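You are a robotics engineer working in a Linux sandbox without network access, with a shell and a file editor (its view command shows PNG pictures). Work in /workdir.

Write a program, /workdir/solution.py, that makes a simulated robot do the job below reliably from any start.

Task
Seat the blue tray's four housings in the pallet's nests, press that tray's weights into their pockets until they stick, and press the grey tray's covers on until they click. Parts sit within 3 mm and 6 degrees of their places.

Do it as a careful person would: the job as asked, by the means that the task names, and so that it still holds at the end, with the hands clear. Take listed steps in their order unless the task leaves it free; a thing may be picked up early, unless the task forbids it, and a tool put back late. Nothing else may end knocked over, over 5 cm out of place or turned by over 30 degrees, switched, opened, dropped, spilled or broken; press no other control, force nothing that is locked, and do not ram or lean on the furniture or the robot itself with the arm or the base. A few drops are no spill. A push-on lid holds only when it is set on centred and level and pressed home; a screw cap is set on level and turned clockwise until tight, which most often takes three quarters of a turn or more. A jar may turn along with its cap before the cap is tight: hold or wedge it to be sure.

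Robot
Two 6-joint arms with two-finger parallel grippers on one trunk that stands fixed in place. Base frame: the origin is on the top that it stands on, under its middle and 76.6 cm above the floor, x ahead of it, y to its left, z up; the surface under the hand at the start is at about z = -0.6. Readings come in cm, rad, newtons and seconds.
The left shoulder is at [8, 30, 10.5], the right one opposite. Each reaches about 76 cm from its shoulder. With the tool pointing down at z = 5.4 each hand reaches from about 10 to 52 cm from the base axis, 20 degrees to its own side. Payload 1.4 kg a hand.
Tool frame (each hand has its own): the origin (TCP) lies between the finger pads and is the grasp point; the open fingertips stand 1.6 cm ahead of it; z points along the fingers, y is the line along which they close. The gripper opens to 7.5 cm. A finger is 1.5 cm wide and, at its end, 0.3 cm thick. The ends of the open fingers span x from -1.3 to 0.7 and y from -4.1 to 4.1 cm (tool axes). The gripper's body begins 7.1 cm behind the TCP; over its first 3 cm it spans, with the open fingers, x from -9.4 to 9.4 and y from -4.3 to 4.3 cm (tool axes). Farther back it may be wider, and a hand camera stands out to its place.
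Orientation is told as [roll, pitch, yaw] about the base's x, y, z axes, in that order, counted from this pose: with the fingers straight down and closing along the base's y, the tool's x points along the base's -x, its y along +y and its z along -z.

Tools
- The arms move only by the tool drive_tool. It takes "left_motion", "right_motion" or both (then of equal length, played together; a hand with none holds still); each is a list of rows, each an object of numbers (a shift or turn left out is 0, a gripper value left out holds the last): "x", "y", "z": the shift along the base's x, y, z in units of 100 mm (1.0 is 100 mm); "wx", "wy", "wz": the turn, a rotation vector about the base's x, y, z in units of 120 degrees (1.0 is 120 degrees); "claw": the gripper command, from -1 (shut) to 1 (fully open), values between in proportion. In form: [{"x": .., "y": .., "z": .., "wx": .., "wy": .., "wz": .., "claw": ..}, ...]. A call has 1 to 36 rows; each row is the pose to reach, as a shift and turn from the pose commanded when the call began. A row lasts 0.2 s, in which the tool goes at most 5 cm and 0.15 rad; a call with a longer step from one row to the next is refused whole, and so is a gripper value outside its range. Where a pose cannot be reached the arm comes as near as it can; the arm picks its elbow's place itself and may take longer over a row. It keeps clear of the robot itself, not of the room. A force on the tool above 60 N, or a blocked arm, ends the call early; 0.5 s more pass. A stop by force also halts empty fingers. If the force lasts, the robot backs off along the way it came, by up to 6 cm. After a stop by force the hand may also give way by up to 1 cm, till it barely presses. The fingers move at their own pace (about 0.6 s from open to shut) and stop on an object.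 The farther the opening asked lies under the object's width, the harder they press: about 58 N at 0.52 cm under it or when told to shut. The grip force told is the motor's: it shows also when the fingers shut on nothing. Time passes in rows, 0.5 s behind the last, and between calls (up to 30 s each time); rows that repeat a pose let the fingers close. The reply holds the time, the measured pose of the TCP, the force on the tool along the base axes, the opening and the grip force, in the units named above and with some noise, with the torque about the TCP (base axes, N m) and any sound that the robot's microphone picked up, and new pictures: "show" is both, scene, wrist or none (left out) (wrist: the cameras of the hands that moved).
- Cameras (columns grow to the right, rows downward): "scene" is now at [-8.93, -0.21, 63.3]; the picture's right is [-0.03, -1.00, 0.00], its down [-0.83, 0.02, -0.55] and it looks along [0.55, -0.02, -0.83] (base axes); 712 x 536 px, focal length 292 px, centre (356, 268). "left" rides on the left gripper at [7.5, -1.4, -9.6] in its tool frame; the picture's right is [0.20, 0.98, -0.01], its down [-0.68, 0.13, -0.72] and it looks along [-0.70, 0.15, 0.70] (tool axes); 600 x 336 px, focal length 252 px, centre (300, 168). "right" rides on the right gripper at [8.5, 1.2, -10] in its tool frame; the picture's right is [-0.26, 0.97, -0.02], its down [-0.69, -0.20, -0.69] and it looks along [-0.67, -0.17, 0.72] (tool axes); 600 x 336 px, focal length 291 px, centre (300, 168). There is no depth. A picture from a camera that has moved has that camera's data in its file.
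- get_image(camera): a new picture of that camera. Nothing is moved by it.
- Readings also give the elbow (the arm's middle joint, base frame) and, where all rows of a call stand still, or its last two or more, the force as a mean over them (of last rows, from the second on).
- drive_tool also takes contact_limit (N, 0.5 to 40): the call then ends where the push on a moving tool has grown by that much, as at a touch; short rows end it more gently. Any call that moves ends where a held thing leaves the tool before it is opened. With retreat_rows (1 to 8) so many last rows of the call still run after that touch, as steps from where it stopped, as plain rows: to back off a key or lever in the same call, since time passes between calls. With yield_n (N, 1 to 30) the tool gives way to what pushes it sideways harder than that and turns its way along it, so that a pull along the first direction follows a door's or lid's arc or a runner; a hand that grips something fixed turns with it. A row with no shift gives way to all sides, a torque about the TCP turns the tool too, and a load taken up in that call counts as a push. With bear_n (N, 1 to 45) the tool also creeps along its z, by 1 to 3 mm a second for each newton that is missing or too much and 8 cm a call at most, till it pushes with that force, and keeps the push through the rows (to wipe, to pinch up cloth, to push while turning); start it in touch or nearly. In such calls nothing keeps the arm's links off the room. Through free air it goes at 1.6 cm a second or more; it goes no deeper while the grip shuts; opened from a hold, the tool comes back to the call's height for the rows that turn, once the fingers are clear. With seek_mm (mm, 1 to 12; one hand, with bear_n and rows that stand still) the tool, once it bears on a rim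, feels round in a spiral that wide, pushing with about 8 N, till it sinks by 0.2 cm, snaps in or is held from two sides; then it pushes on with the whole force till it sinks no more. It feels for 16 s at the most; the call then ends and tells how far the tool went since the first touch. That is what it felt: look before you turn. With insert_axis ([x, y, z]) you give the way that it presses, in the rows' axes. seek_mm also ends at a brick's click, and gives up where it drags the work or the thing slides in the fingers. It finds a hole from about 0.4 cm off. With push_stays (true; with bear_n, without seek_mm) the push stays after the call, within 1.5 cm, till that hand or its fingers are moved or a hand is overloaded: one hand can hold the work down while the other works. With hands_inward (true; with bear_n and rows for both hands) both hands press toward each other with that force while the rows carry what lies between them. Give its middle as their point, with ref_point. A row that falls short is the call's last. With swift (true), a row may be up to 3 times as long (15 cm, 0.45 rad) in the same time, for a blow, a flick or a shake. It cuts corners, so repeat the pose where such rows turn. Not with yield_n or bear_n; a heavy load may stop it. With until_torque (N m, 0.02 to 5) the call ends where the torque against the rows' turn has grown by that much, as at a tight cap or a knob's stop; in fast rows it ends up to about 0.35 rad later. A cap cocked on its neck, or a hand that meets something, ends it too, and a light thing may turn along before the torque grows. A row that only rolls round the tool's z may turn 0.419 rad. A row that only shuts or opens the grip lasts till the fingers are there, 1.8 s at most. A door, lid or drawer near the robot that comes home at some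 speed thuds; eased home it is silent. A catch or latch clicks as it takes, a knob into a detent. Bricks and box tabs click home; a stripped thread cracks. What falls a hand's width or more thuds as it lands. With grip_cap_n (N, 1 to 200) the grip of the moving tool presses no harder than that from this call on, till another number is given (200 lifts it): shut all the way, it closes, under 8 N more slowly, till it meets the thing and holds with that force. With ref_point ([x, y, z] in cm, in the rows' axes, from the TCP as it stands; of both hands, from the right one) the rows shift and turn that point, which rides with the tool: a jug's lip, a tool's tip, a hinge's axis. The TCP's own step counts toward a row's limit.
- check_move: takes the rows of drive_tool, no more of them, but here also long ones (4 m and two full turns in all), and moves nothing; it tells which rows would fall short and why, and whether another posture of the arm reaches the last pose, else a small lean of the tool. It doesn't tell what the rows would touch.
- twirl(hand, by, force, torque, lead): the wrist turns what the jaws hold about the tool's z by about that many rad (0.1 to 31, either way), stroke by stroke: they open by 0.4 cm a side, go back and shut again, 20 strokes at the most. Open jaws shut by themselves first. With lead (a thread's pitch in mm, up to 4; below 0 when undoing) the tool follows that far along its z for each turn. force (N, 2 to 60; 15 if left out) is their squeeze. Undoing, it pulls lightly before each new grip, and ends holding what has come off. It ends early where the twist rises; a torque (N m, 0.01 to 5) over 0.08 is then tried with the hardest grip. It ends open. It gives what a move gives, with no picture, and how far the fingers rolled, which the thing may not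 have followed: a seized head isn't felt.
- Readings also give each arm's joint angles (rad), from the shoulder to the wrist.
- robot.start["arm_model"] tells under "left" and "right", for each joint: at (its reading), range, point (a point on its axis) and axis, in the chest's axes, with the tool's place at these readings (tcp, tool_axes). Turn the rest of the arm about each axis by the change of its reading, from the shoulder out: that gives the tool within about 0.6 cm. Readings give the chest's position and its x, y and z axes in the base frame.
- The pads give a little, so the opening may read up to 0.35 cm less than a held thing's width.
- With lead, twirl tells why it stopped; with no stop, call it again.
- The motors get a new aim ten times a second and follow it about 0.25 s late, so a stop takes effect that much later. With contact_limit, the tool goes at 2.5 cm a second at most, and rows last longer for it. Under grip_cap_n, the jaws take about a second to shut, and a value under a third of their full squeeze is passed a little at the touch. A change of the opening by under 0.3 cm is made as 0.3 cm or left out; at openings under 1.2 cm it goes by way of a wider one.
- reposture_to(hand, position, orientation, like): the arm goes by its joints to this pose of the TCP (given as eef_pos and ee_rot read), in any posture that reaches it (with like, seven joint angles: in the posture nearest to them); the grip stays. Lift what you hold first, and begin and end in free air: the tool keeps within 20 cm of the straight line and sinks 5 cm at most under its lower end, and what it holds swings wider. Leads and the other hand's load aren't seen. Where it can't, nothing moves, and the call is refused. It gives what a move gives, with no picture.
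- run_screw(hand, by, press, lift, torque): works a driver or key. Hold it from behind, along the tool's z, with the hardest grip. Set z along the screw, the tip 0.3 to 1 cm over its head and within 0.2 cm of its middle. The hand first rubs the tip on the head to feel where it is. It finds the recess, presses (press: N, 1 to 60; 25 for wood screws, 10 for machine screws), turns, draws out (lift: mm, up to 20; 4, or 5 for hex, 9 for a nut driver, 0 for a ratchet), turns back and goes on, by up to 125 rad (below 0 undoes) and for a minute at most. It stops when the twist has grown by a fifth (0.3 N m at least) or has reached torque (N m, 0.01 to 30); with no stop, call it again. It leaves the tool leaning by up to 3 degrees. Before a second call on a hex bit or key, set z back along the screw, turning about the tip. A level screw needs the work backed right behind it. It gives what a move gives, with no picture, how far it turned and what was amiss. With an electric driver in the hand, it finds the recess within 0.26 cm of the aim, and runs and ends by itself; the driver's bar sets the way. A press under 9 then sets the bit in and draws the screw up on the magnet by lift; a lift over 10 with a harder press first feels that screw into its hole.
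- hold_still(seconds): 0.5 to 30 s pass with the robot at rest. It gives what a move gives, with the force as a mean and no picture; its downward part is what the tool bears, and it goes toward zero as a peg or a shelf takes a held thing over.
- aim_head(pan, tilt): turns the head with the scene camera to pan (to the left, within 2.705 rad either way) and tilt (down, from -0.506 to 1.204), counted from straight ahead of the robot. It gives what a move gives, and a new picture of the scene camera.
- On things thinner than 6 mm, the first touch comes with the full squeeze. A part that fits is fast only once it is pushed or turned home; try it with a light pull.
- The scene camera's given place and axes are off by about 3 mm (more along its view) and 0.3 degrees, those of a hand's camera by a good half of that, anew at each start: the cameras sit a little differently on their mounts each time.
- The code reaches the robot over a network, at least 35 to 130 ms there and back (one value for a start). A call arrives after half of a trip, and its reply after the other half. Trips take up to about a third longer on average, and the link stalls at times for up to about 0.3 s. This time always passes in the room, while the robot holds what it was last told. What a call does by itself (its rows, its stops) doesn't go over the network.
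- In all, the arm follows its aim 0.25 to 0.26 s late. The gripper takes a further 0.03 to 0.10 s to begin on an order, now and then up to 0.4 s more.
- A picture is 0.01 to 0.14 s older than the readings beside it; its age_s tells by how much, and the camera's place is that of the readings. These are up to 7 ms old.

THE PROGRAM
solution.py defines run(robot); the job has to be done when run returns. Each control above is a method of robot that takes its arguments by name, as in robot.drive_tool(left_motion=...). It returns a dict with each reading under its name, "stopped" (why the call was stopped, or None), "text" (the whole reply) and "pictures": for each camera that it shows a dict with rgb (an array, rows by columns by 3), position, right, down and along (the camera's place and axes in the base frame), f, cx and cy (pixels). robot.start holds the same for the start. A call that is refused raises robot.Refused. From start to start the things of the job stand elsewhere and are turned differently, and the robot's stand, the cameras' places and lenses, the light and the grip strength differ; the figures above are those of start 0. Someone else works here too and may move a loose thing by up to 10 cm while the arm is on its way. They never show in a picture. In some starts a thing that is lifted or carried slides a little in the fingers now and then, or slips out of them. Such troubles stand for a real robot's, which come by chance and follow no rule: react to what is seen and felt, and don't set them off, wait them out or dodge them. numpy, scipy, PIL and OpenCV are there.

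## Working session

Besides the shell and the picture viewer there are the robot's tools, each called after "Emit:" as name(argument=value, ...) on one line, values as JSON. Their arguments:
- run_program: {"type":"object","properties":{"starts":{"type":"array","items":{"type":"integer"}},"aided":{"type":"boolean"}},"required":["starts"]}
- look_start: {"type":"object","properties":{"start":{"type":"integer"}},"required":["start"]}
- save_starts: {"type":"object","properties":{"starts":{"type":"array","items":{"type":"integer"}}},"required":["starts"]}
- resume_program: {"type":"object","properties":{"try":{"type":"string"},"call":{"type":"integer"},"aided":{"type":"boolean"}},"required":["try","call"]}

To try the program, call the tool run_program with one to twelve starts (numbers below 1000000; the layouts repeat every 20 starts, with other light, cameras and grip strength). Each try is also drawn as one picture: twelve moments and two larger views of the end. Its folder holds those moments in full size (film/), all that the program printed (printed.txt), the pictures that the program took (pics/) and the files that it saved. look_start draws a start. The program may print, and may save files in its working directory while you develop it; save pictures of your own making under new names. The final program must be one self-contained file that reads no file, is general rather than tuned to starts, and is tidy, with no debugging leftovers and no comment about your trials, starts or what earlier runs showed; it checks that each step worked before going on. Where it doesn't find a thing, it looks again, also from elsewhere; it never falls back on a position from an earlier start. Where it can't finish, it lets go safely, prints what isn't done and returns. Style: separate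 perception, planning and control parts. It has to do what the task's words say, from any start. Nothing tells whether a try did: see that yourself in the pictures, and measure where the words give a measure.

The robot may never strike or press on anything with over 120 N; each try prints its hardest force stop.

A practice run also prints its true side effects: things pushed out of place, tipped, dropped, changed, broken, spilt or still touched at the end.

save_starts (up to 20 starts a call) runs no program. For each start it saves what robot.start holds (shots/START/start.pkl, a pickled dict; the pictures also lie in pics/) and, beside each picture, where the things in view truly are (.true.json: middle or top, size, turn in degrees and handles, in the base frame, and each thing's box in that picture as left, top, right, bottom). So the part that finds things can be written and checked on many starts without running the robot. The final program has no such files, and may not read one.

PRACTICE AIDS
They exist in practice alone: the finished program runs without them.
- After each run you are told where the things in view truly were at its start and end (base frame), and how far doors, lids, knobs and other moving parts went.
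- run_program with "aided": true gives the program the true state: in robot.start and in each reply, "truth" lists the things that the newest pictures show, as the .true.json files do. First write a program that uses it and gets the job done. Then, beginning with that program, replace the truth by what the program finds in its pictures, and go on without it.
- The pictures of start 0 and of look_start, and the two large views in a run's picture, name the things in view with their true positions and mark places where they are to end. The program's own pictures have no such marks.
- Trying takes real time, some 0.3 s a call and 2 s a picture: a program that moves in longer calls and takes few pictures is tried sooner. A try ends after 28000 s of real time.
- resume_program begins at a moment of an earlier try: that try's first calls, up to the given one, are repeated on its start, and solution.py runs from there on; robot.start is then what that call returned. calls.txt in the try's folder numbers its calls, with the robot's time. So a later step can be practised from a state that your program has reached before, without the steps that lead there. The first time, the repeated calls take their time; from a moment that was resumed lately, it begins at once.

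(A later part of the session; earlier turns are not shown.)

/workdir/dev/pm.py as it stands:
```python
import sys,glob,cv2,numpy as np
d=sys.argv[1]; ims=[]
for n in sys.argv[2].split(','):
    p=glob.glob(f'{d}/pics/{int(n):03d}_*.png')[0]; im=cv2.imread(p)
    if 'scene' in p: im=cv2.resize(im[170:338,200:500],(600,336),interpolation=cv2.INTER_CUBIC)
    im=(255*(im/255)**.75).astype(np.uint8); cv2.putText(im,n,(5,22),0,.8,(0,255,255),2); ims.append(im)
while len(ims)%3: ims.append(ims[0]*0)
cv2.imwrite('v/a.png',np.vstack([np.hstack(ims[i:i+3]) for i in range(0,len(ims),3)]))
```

```bash
cd /workdir && python3 dev/pm.py runs/032_start650017 244,251,253,260,266,275,278,287,305,307,309,312,319,321,326 && cp v/a.png v/a1.png && python3 dev/pm.py runs/032_start650017 324,326,328,330,391,393,395,403,421,423,425,428 && grep -n "" runs/032_start650017/calls.txt | sed -n '240,300p' | awk '{printf "%s %s %s | ", $1,$2,$4}'
```

```text
240:240 312.5 get_image | 241:241 319.3 drive_tool | 242:242 322.7 drive_tool | 243:243 322.8 get_image | 244:244 324.3 drive_tool | 245:245 325.3 drive_tool | 246:246 326.3 drive_tool | 247:247 327.3 drive_tool | 248:248 328.3 drive_tool | 249:249 329.2 drive_tool | 250:250 330.3 drive_tool | 251:251 330.3 get_image | 252:252 331.4 drive_tool | 253:253 332.4 drive_tool | 254:254 333.4 drive_tool | 255:255 334.4 drive_tool | 256:256 335.4 drive_tool | 257:257 336.4 drive_tool | 258:258 337.4 drive_tool | 259:259 338.6 drive_tool | 260:260 339.5 drive_tool | 261:261 340.5 drive_tool | 262:262 341.5 drive_tool | 263:263 342.5 drive_tool | 264:264 343.5 drive_tool | 265:265 344.5 drive_tool | 266:266 345.9 drive_tool | 267:267 347.1 drive_tool | 268:268 347.1 get_image | 269:269 350.9 drive_tool | 270:270 351.1 get_image | 271:271 352.9 drive_tool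 | 272:272 353.0 get_image | 273:273 353.2 get_image | 274:274 353.5 get_image | 275:275 353.8 get_image | 276:276 354.9 drive_tool | 277:277 356.0 drive_tool | 278:278 357.0 drive_tool | 279:279 358.0 drive_tool | 280:280 359.2 drive_tool | 281:281 360.4 drive_tool | 282:282 360.5 get_image | 283:283 363.6 drive_tool | 284:284 363.7 get_image | 285:285 369.1 drive_tool | 286:286 369.2 get_image | 287:287 373.3 drive_tool | 288:288 373.4 get_image | 289:289 376.9 drive_tool | 290:290 377.0 get_image | 291:291 382.6 drive_tool | 292:292 382.7 get_image | 293:293 403.1 drive_tool | 294:294 403.2 get_image | 295:295 406.7 drive_tool | 296:296 406.8 get_image | 297:297 412.0 drive_tool | 298:298 412.1 get_image | 299:299 433.8 drive_tool | 300:300 438.8 drive_tool | 
```

View /workdir/v/a1.png

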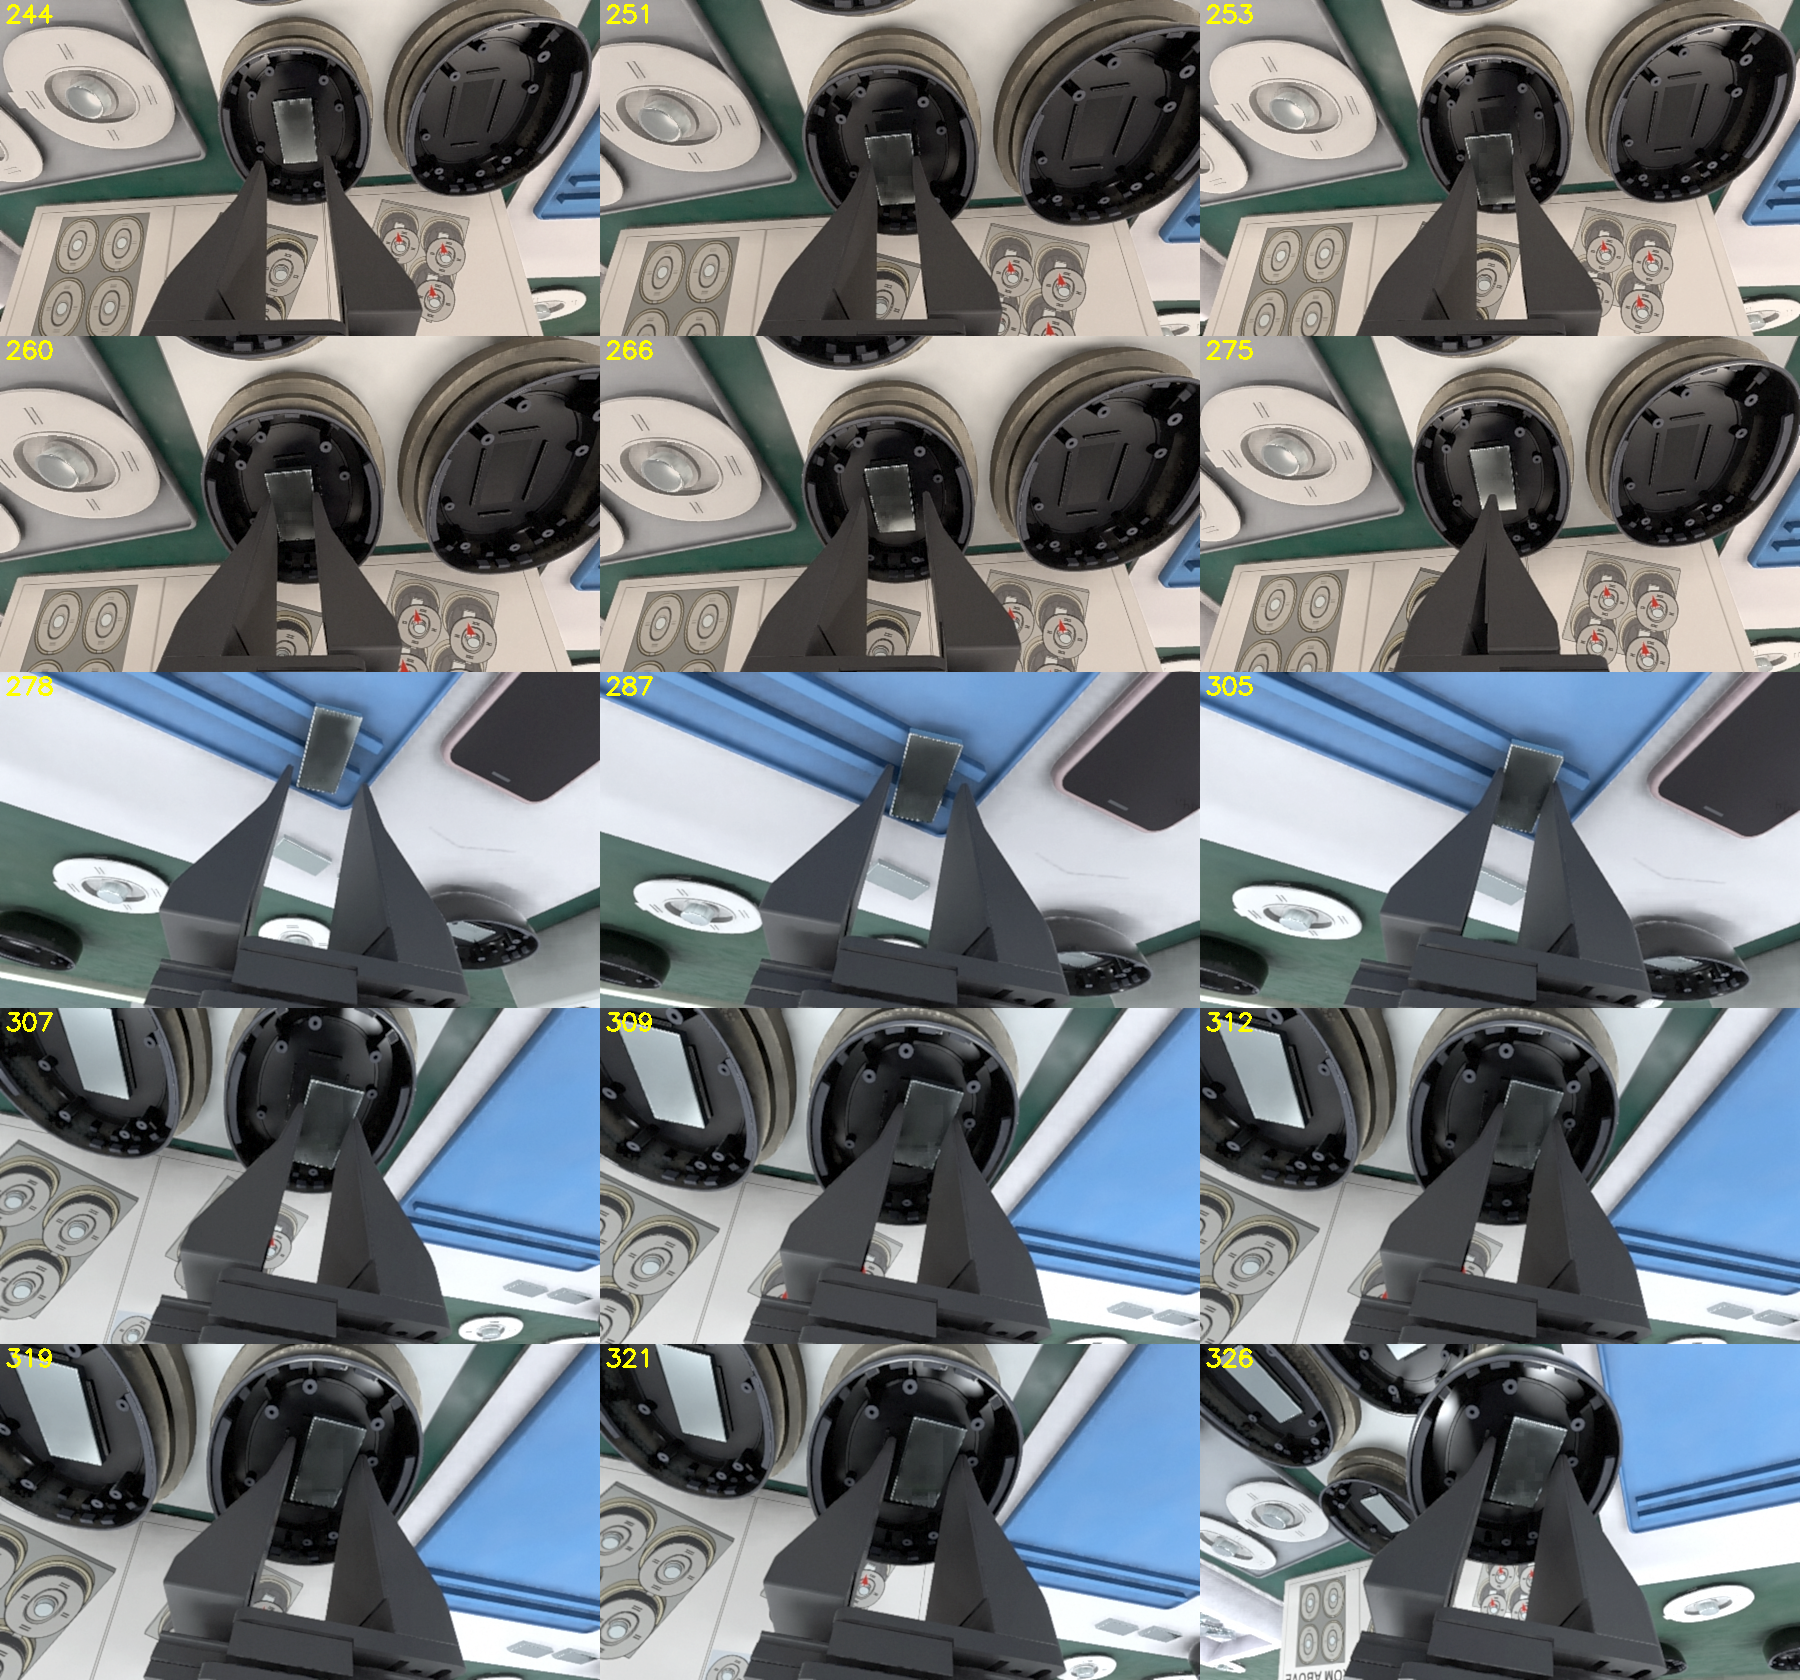

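View /workdir/v/a.png

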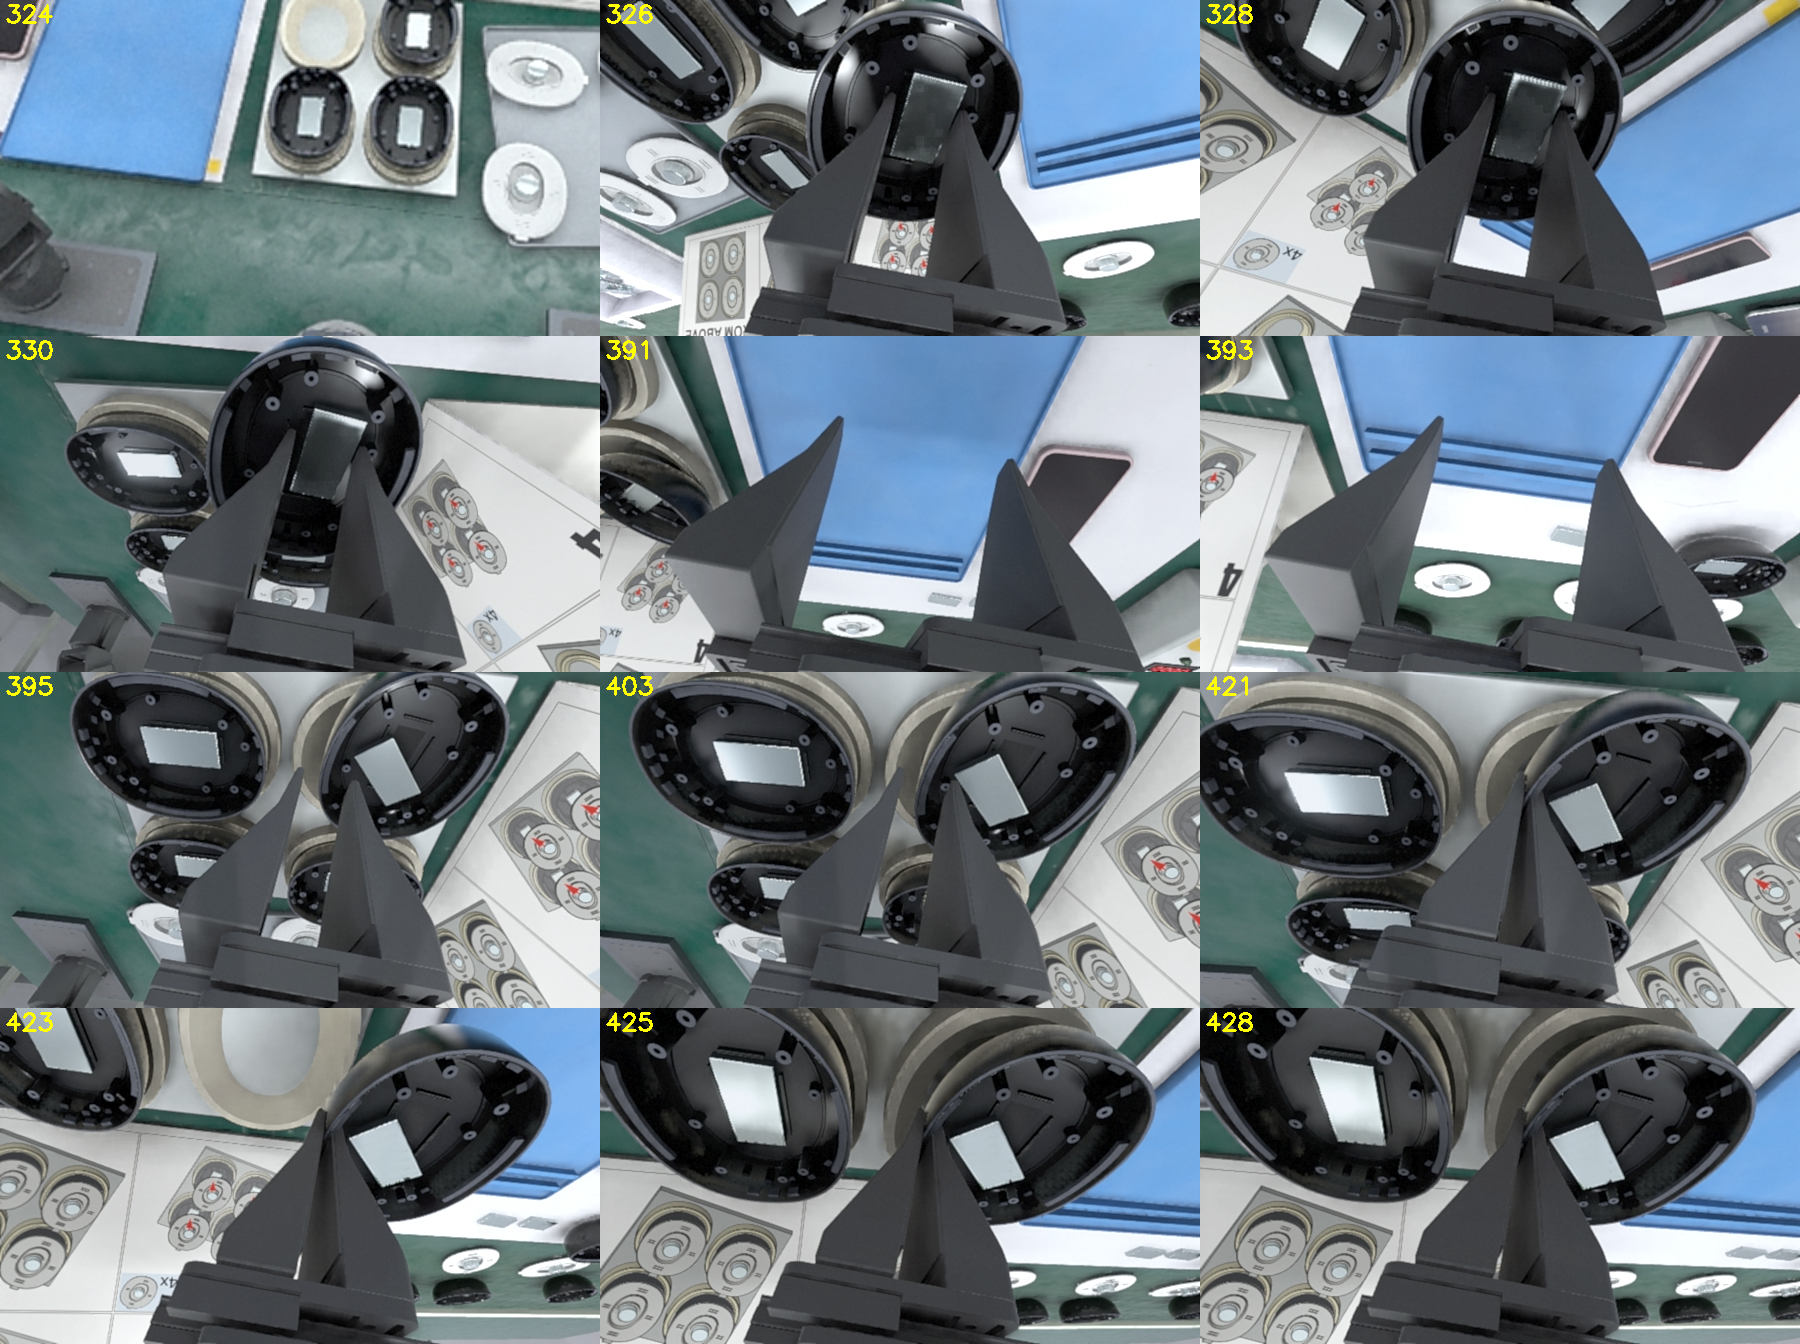

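```bash
cd /workdir && ls runs/032_start24695/pics | grep png | sed 's/.png//;s/_left/L/;s/_right/R/;s/_scene/S/' | tr '\n' ' '; echo; ls runs/032_start3319/pics | grep png | sed 's/.png//;s/_left/L/;s/_right/R/;s/_scene/S/' | tr '\n' ' '; echo; cat dev/harness.py dev/show.sh dev/flow.sh dev/build.sh
```

```text
000L 000R 000S 004S 007R 009R 012R 016L 019L 021L 024L 027L 032L 034L 038L 045L 048L 050L 055L 057L 060L 067L 070L 073L 078L 080L 083L 090L 092L 096L 102L 104L 108L 115L 117L 121L 127L 130L 134L 141L 148L 156L 159L 161L 165L 168L 175L 179L 187L 195L 197L 200L 208L 210L 220L 222L 230L 243L 245L 247L 252L 254L 259L 267L 272L 280L 290L 293L 295L 306L 308L 313L 316L 323L 330L 340L 344R 347R 354R 356R 360R 366R 373R 385R 389L 391L 395L 397L 401L 405L 413L 421L 423L 426L 432L 434L 439L 443L 450L 459L 462R 464R 470R 473R 479R 484R 496R 502L 505L 512L 515L 522L 534L 538R 540R 544R 546R 554R 562R 565R 572R 584R 586R 588R 593R 596R 602R 616R 622R 629R 633R 635R 649R 653R 667R 671R 675R 684R 691R 708R 717R 725R 733R 741R 748R 758R 766R 774R 782R 791R 801R 809R 817R 825R 832R 835S 
000L 000R 000S 004S 007R 009R 012R 016L 018L 021L 024L 027L 032L 035L 038L 045L 050R 052R 058R 061R 064R 071R 075L 077L 082L 085L 087L 094L 096L 100L 104L 107L 110L 112L 119L 121L 125L 131L 134L 142L 150L 160L 163L 166L 176L 178L 183L 187L 194L 204L 206L 210L 216L 218L 224L 230L 238L 246L 249L 252L 257L 259L 262L 267L 270R 272R 278R 280R 284R 287R 294R 304R 307R 310R 314R 316R 320R 323R 331R 336R 338R 350R 352R 354R 358R 360R 367R 378R 381R 383R 387R 389R 393R 395R 412R 416R 418R 432R 439R 450R 453R 455R 459R 461R 464R 475R 478S 

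# ---- development harness (not part of the final program)
import sys as _sys, pickle as _pk, os as _os, time as _time, traceback as _tb
np.set_printoptions(precision=2,suppress=True,linewidth=220)
_NM={'pallet':'nest pallet','housing':'speaker housing','weight':'ballast weight','cover':'housing cover'}
_CEN={'pallet':[0,0,-1.275],'housing':[0,0,-1.8],'weight':[0,0,-.25],'cover':[0,0,.05]}
class _S: f=None; log=[]; truth=None; fits=[]; job=None; n=0; save=True
def _w(*a): print(*a,file=_S.f)
def _nm(t): return f'{t.shape.name[0].upper()}{(t.slot[0]-91)//6}' if getattr(t,'shape',0) else 'leaf' if hasattr(t,'shape') else 'fing'
def note(kind,t,n,sup,surp,ch,slack): _S.fits.append(f"{_nm(t)}{'~' if slack else ''}:{n}/{sup:.2f}/{surp:.0f}")
def _true(t):
    T=[x for x in _S.truth or [] if x['name']==_NM[t.shape.name]]
    if not T: return None
    c=apply(t.pose,[_CEN[t.shape.name]])[0]; x=min(T,key=lambda x:norm(x['centre']-c)); tc=np.array(x['centre'])
    if t.shape is COVER: tc=tc-.25*np.array([np.cos(x['yaw']*DEG),np.sin(x['yaw']*DEG),0])
    return tc,c,x
class _Robot:
    def __init__(s,r): s._r=r; s.start=r.start; s.Refused=r.Refused; _S.log.append(('start',{},dict(r.start)))
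    def __getattr__(s,name):
        def call(**kw):
            try: r=getattr(s._r,name)(**kw)
            except s.Refused as e: _w('REFUSED',name,e); _S.log.append((name,kw,str(e))); raise
            _S.log.append((name,kw,dict(r))); _S.n+=1
            if r.get('truth'): _S.truth=r['truth']
            if name=='drive_tool':
                h='left' if 'left_motion' in kw else 'right'; st=[f.name for f in _tb.extract_stack()[-5:-2]]
                x=[l for l in r['text'].split('\n') if not l.startswith(('left_','right_','chest','head','stops so','time','left joints allow','right joints allow'))]
                w=_S.job.arms[h].wanted
                _w(f"  #{_S.n} t{r['time']:.0f} {'.'.join(st)} {h[0]}{len(kw[h+'_motion'])}",np.array(r[h+'_eef_pos']),'e',r[h+'_eef_pos']-origin(w),'F',np.round(r.get(h+'_mean force',r[h+'_contact_force'])).astype(int),'o',r[h+'_opening'],*x)
            return r
        return call
def _overlay(W,cam,seen,tag):
    im=(255*(np.clip(cam.picture.rgb,0,255)/255)**.7).astype(np.uint8); k=2; im=cv2.resize(im,None,fx=k,fy=k,interpolation=cv2.INTER_CUBIC)
    for t in W.things:
        o=W.visible_outline(cam,t)
        if o:
            for u in cam.picture.pixels(apply(inv(cam.pose)@t.pose,o.points[::1 if cam.parent else 2])): cv2.circle(im,tuple(np.round((u+.5)*k-.5).astype(int).tolist()),1,(0,255,0) if t in seen else (255,0,0),-1)
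    cv2.putText(im,tag,(6,30),0,1,(255,255,0),2); _os.makedirs('ov',exist_ok=True); cv2.imwrite(f'ov/{_S.n:04d}.jpg',im[...,::-1],[1,88])
def _install():
    ob=World.observe
    def observe(W,cam,*a,**k):
        if _S.fits: _w('   earlier fits',*_S.fits)
        _S.fits=[]; r=ob(W,cam,*a,**k); _w(f'  #{_S.n} LOOK',*_S.fits); _S.fits=[]
        if cam.parent:
            near=sorted([t for t in W.things if apart(t.pose,cam.parent.pose)<6 and t.shape is not PALLET],key=lambda t:t.slot[0]); o=[]
            for t in near:
                x=_true(t)
                if x: o+=[_nm(t),'err',x[1]-x[0],f"yaw {(yaw_of(t.pose)/DEG-x[2]['yaw']+90)%180-90:.1f} tilt {tilt_of(t.pose)/DEG:.1f}/{x[2]['tilt']}"]
                if t.parent is cam.parent: u=_S.job.world.belief.mean[t.slot]; o+=['inhand',np.r_[u[:3],u[3:]/DEG]]
            if o: _w('      ',*o)
        _overlay(W,cam,r[0],str(_S.n)); return r
    World.observe=observe
    def wrap(f,name):
        def g(self,*a,**k):
            T=isinstance(self,Transfer)
            _w('>','transfer' if name=='pick' else name,*([self.arm.hand,_nm(self.part),origin(self.seat.pose)] if T else []),*[x for x in a if isinstance(x,(str,tuple,np.ndarray))]); r=f(self,*a,**k)
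            if T and name!='pick': _w('<','transfer' if name=='place' else name,'offset',self.seat.offset(self.part),origin(self.part.pose)-origin(self.seat.pose))
            if name=='take_stock': _w('<',name,*_S.fits,'missing',*map(_nm,self.world.missing)); _S.fits=[]
            return r
        return g
    for C,names in((Job,'take_stock track_down calibrate stand_down'),(Transfer,'pick place lower let_go confirm_snap')):
        for name in names.split(): setattr(C,name,wrap(getattr(C,name),name))
def run(robot):
    _S.f=open('out.txt','w',buffering=1); _install(); t0=_time.time(); c0=_time.process_time(); pr=print
    def both(*a,**k):
        if 'file' in k or not str(a[0]).startswith('Setback'): pr(*a,**k)
        if 'file' not in k: _w('PRINT',*a)
    globals()['print']=both
    try:
        _S.job=Job(_Robot(robot)); _S.job.run()
    except BaseException: _w(_tb.format_exc()); raise
    finally:
        print('real',round(_time.time()-t0),'cpu',round(_time.process_time()-c0))
        if _S.save: _pk.dump(_S.log,open('log.pkl','wb'))
# usage: show.sh rundir from to
awk -v a=$2 -v b=$3 '{ if (match($0,/#[0-9]+/)) n=substr($0,RSTART+1,RLENGTH-1)+0; if (n>=a && n<=b) print }' $1/out.txt | sed -E 's/ +/ /g; s/ t[0-9]+ / /; s/\[ /[/g; s/ \]/]/g' | cut -c1-${4:-230}
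for d in "$@"; do echo "== $d"; grep -E "INJECTED|PRINT Setback: |^> transfer|^> track|^< transfer|^> lower" $d/out.txt | cut -c1-90 | sed 's/PRINT Setback: //; s/> transfer/T/; s/< transfer offset//; s/> lower.*/L/; s/\[ *-\?0\. .*0\.\]/ok/' | awk '{printf "%s%s", ($0 ~ /^T/ ? "\n" : " | "), substr($0,1,$0 ~ /^T/ ? 12 : 46)}'; echo; done
cd /workdir
if [ "$1" = final ]; then cat src/*.py | grep -v '# DEV' > solution.py; else cat src/*.py dev/harness.py $1 > solution.py; echo "$2" >> solution.py; fi
python3 -m py_compile solution.py; wc -l solution.py
```

```bash
cd /workdir && python3 dev/pm.py runs/032_start24695 622,633,635,653,671,684,717,733,748,774,801,817 && cp v/a.png v/a1.png && python3 dev/pm.py runs/032_start3319 393,395,412,418,432,439 && sh dev/build.sh
```

```text
1891 solution.py
```

View /workdir/v/a1.png

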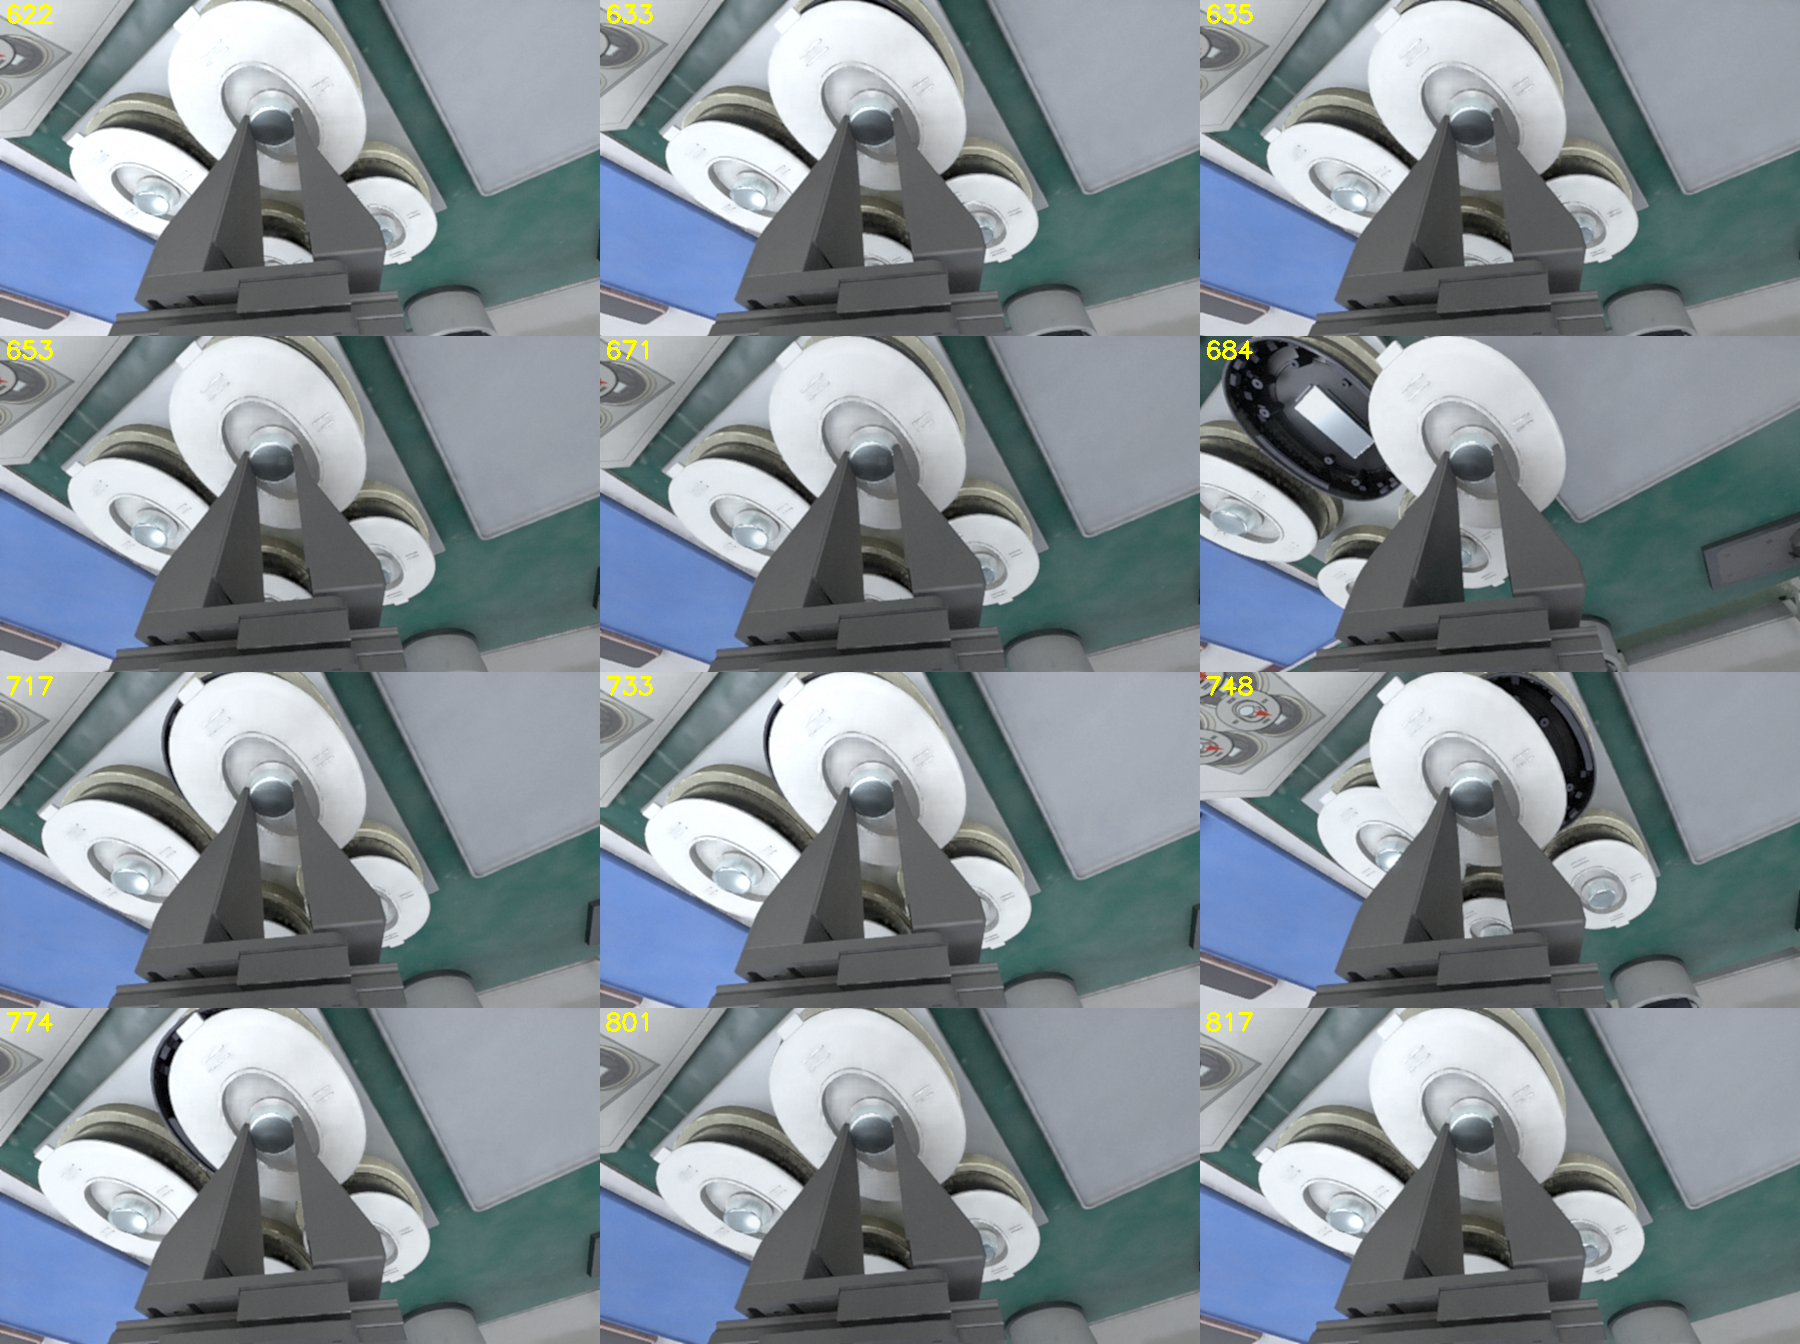

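Emit:
run_program(starts=[650017,24695,3319], aided=true)

```text
start 650017: the program ran to its end; ended at 487 s after 368 calls; force stops 0; side effects: none; picture: runs/033_start650017/film.png
truly, at the start (base frame, cm): nest pallet middle [32.7, 1.1, 0.4], turned -89.0 degrees; speaker housing middle [24.6, 21.3, 1.7], turned 28.0 degrees; speaker housing middle [25.0, 31.4, 1.7], turned -162.0 degrees; speaker housing middle [39.3, 21.3, 1.7], turned 116.0 degrees; speaker housing middle [37.2, 33.3, 1.7], turned -163.0 degrees; ballast weight middle [48.0, 19.2, 1.0], turned -4.0 degrees; housing cover middle [36.8, -17.7, 0.4], turned -92.0 degrees; ballast weight middle [47.5, 24.6, 1.0], turned 7.0 degrees; housing cover middle [38.3, -28.8, 0.4], turned -168.0 degrees; ballast weight middle [47.4, 29.5, 1.0], turned 13.0 degrees; housing cover middle [22.0, -16.4, 0.5], turned 177.0 degrees; ballast weight middle [48.0, 34.3, 1.0], turned -166.0 degrees; housing cover middle [23.8, -30.3, 0.4], turned -8.0 degrees; housing tray middle [34.8, 26.8, 0.1], turned 90.0 degrees; work board middle [40.5, 36.9, -0.7], turned -89.0 degrees; cover tray middle [30.8, -24.1, -0.4], turned -82.0 degrees
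truly, at the end (base frame, cm): nest pallet middle [32.7, 1.1, 0.4], turned -89.0 degrees; speaker housing middle [39.0, -3.8, 2.2], turned 2.0 degrees; speaker housing middle [26.3, 6.2, 2.1], turned -179.0 degrees; speaker housing middle [26.6, -4.2, 2.1], turned -177.0 degrees; speaker housing middle [38.7, 6.5, 2.1], turned -180.0 degrees; ballast weight middle [39.0, -3.8, 2.2], turned 2.0 degrees; housing cover middle [38.5, 6.5, 4.3], turned -179.0 degrees; housing cover middle [38.8, -3.8, 4.3], turned -178.0 degrees; housing cover middle [26.1, 6.2, 4.3], turned -179.0 degrees; ballast weight middle [38.7, 6.5, 2.2], turned -179.0 degrees; housing cover middle [26.8, -4.2, 4.3], turned 3.0 degrees; steel weight middle [26.4, -53.9, 0.7], turned -63.0 degrees; steel weight middle [26.5, -50.5, 0.4], turned 2.0 degrees; steel weight middle [26.5, -47.1, 0.7], turned 44.0 degrees; steel weight middle [27.7, -48.0, 1.1], turned 31.0 degrees; steel weight middle [30.3, -50.8, 1.1], turned -166.0 degrees
All housings are seated, with their weights stuck and their covers clicked on.
real 735 cpu 57

start 24695: the program ran to its end; ended at 509 s after 369 calls; force stops 0; side effects: none; picture: runs/033_start24695/film.png
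truly, at the start (base frame, cm): nest pallet middle [33.9, 5.6, 0.7], turned -86.0 degrees; speaker housing middle [26.4, 27.2, 2.0], turned 5.0 degrees; speaker housing middle [23.6, 38.9, 2.0], turned -148.0 degrees; speaker housing middle [39.1, 27.7, 2.0], turned 178.0 degrees; speaker housing middle [36.8, 38.5, 2.0], turned 64.0 degrees; ballast weight middle [49.1, 27.3, 1.2], turned -178.0 degrees; housing cover middle [41.5, -12.9, 0.7], turned 34.0 degrees; ballast weight middle [48.5, 33.0, 1.2], turned 2.0 degrees; housing cover middle [42.8, -24.1, 0.7], turned -173.0 degrees; ballast weight middle [47.9, 38.0, 1.2], turned 9.0 degrees; housing cover middle [28.8, -12.7, 0.7], turned -150.0 degrees; ballast weight middle [47.0, 42.9, 1.2], turned 176.0 degrees; housing cover middle [31.0, -24.4, 0.7], turned 110.0 degrees; housing tray middle [35.8, 33.3, 0.4], turned 98.0 degrees; steel weight middle [40.2, -37.4, 1.0], turned 1.0 degrees; steel weight middle [40.0, -40.6, 0.7], turned -48.0 degrees
truly, at the end (base frame, cm): nest pallet middle [33.9, 5.6, 0.7], turned -86.0 degrees; speaker housing middle [28.0, 0.1, 2.4], turned 5.0 degrees; speaker housing middle [27.4, 10.4, 2.4], turned -176.0 degrees; speaker housing middle [40.4, 0.9, 2.4], turned -176.0 degrees; speaker housing middle [39.7, 11.3, 2.4], turned 4.0 degrees; ballast weight middle [40.4, 0.9, 2.4], turned -173.0 degrees; housing cover middle [27.2, 10.4, 4.5], turned -176.0 degrees; housing cover middle [40.6, 0.9, 4.5], turned 5.0 degrees; housing cover middle [39.9, 11.3, 4.5], turned 5.0 degrees; housing cover middle [27.8, 0.1, 4.5], turned -175.0 degrees; steel weight middle [32.7, -47.9, 0.9], turned -58.0 degrees; steel weight middle [32.4, -44.4, 0.7], turned 7.0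 degrees; steel weight middle [34.9, -52.4, 0.7], turned 20.0 degrees; steel weight middle [35.8, -54.9, 1.5], turned -39.0 degrees; steel weight middle [36.6, -52.3, 1.8], turned 91.0 degrees; steel weight middle [32.2, -41.1, 0.9], turned 49.0 degrees
truly, parts that move: kitchen scale tare button slides from 0 (shut) to 2 (open) mm: -0 at the start, -0 to -0 on the way, -0 at the end
All housings are seated, with their weights stuck and their covers clicked on.
real 779 cpu 54

start 3319: the program ran to its end; ended at 773 s after 601 calls; force stops 0; side effects: none; picture: runs/033_start3319/film.png
truly, at the start (base frame, cm): nest pallet middle [31.4, -10.0, 0.7], turned -88.0 degrees; speaker housing middle [30.2, 11.4, 2.0], turned 152.0 degrees; speaker housing middle [29.7, 22.2, 2.0], turned 42.0 degrees; speaker housing middle [41.9, 11.0, 2.0], turned 49.0 degrees; speaker housing middle [42.5, 21.9, 2.0], turned 26.0 degrees; ballast weight middle [51.4, 6.5, 1.3], turned 154.0 degrees; housing cover middle [35.3, -29.3, 0.7], turned 53.0 degrees; ballast weight middle [51.8, 12.5, 1.3], turned 170.0 degrees; housing cover middle [37.5, -41.1, 0.7], turned 25.0 degrees; ballast weight middle [52.1, 17.0, 1.3], turned -15.0 degrees; housing cover middle [23.7, -28.7, 0.7], turned 95.0 degrees; ballast weight middle [52.8, 22.0, 1.3], turned 168.0 degrees; housing cover middle [23.9, -40.0, 0.7], turned -17.0 degrees; mobile phone middle [43.3, 32.2, 0.3], turned -94.0 degrees; work board middle [45.2, 25.6, -0.4], turned -95.0 degrees; cover tray middle [29.8, -34.7, -0.1], turned -94.0 degrees
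truly, at the end (base frame, cm): nest pallet middle [31.4, -10.0, 0.7], turned -88.0 degrees; speaker housing middle [37.7, -15.0, 2.4], turned -180.0 degrees; speaker housing middle [25.1, -4.9, 2.4], turned 1.0 degrees; speaker housing middle [25.3, -15.3, 2.4], turned 3.0 degrees; speaker housing middle [37.5, -4.7, 2.4], turned 1.0 degrees; housing cover middle [37.3, -4.7, 4.6], turned -179.0 degrees; ballast weight middle [37.7, -15.0, 2.5], turned -179.0 degrees; housing cover middle [37.9, -15.0, 4.6], turned 3.0 degrees; ballast weight middle [25.1, -4.9, 2.5], turned 0.0 degrees; housing cover middle [24.9, -4.9, 4.6], turned -179.0 degrees; housing cover middle [25.5, -15.3, 4.6], turned 3.0 degrees; steel weight middle [22.6, -56.5, 1.0], turned 38.0 degrees; steel weight middle [23.7, -57.5, 1.3], turned 26.0 degrees; steel weight middle [22.3, -59.8, 0.7], turned -4.0 degrees; steel weight middle [27.5, -57.5, 1.4], turned 34.0 degrees; steel weight middle [26.9, -59.7, 2.0], turned -66.0 degrees
truly, parts that move: kitchen scale tare button slides from 0 (shut) to 2 (open) mm: -0 at the start, -0 to -0 on the way, -0 at the end
All housings are seated, with their weights stuck and their covers clicked on.
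real 1233 cpu 75
```

```bash
cd /workdir && sh dev/flow.sh runs/033_start*
```

```text
== runs/033_start24695

T left H2 [4 | L |  [0.04 0.02 0.25 0.06] [ 0.03 -0.03  0.02]
T left H3 [2 | L |  [0.01 0.01 0.1  1.2 ] [0.01 0.   0.01]
T left H5 [4 | L |  [0.06 0.01 0.21 0.35] [-0.02 -0.05  0.01]
T left H4 [2 | L |  [0.03 0.01 0.18 0.18] [ 0.03 -0.    0.01]
T left W8 [2 | L |  ok
T left W9 [4 | L |  ok
T left W6 [2 | L |  ok
T left W7 [3 | L |  ok
T right C11  | L |  ok
T left C13 [ | L |  ok
T right C10  | L |  ok
T right C12  | L |  ok
== runs/033_start3319

T left H5 [  | L |  [0.02 0.01 0.16 0.79] [ 0.01 -0.02  0.01]
T right H4 [ | L |  [0.03 0.01 0.19 0.5 ] [-0.01  0.03  0.01]
T left H3 [2 | a housing isn't where it was seen. | > track_down [29.95 21.87 -0.71]
T left H3 [2 | L |  [ 0.04 -0.    0.1   1.66] [ 0.04  0.02 -0.  ]
T left H2 [3 | L |  [0.01 0.   0.24 2.28] [-0.01 -0.    0.  ]
T left W7 [2 | L |  ok
T left W6 [  | L |  [0.25 0.25 4.44 0.85] [ 0.23 -0.08  0.25]
T right W6 [ | L |  ok
T left W8 [3 | L |  ok
T left W9 [3 | L |  [ 0.05 -0.01  0.35  0.42] [-0.05 -0.02 -0.01]
T right W9 [ | L |  ok
T right C10  | L |  ok
T right C12  | L |  ok
T right C13  | L | L | L | L | L | L | L | L | L |  [0.12 0.18 5.01 0.29] [-0.05 -0.11  0.18]
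T right C13  | L | L | L |  ok
T right C11  | L |  ok
== runs/033_start650017

T left H3 [2 | L |  [0.01 0.01 0.1  0.28] [ 0.01 -0.    0.01]
T left H5 [3 | L |  [0.04 0.   0.13 0.33] [-0.04  0.02  0.  ]
T left H2 [3 | L |  [0.01 0.02 0.24 0.22] [ 0.01 -0.    0.02]
T left H4 [2 | L |  [0.05 0.01 0.07 1.14] [-0.04  0.02  0.01]
T left W7 [2 | L |  ok
T left W6 [2 | L |  ok
T left W9 [3 | L |  [ 0.53  0.69 11.28  1.45] [ 0.5  -0.16  0.69]
T right W9 [ | L |  ok
T left W8 [3 | L |  ok
T right C11  | L |  ok
T right C12  | L |  ok
T right C13  | L |  ok
T right C10  | L |  ok
```

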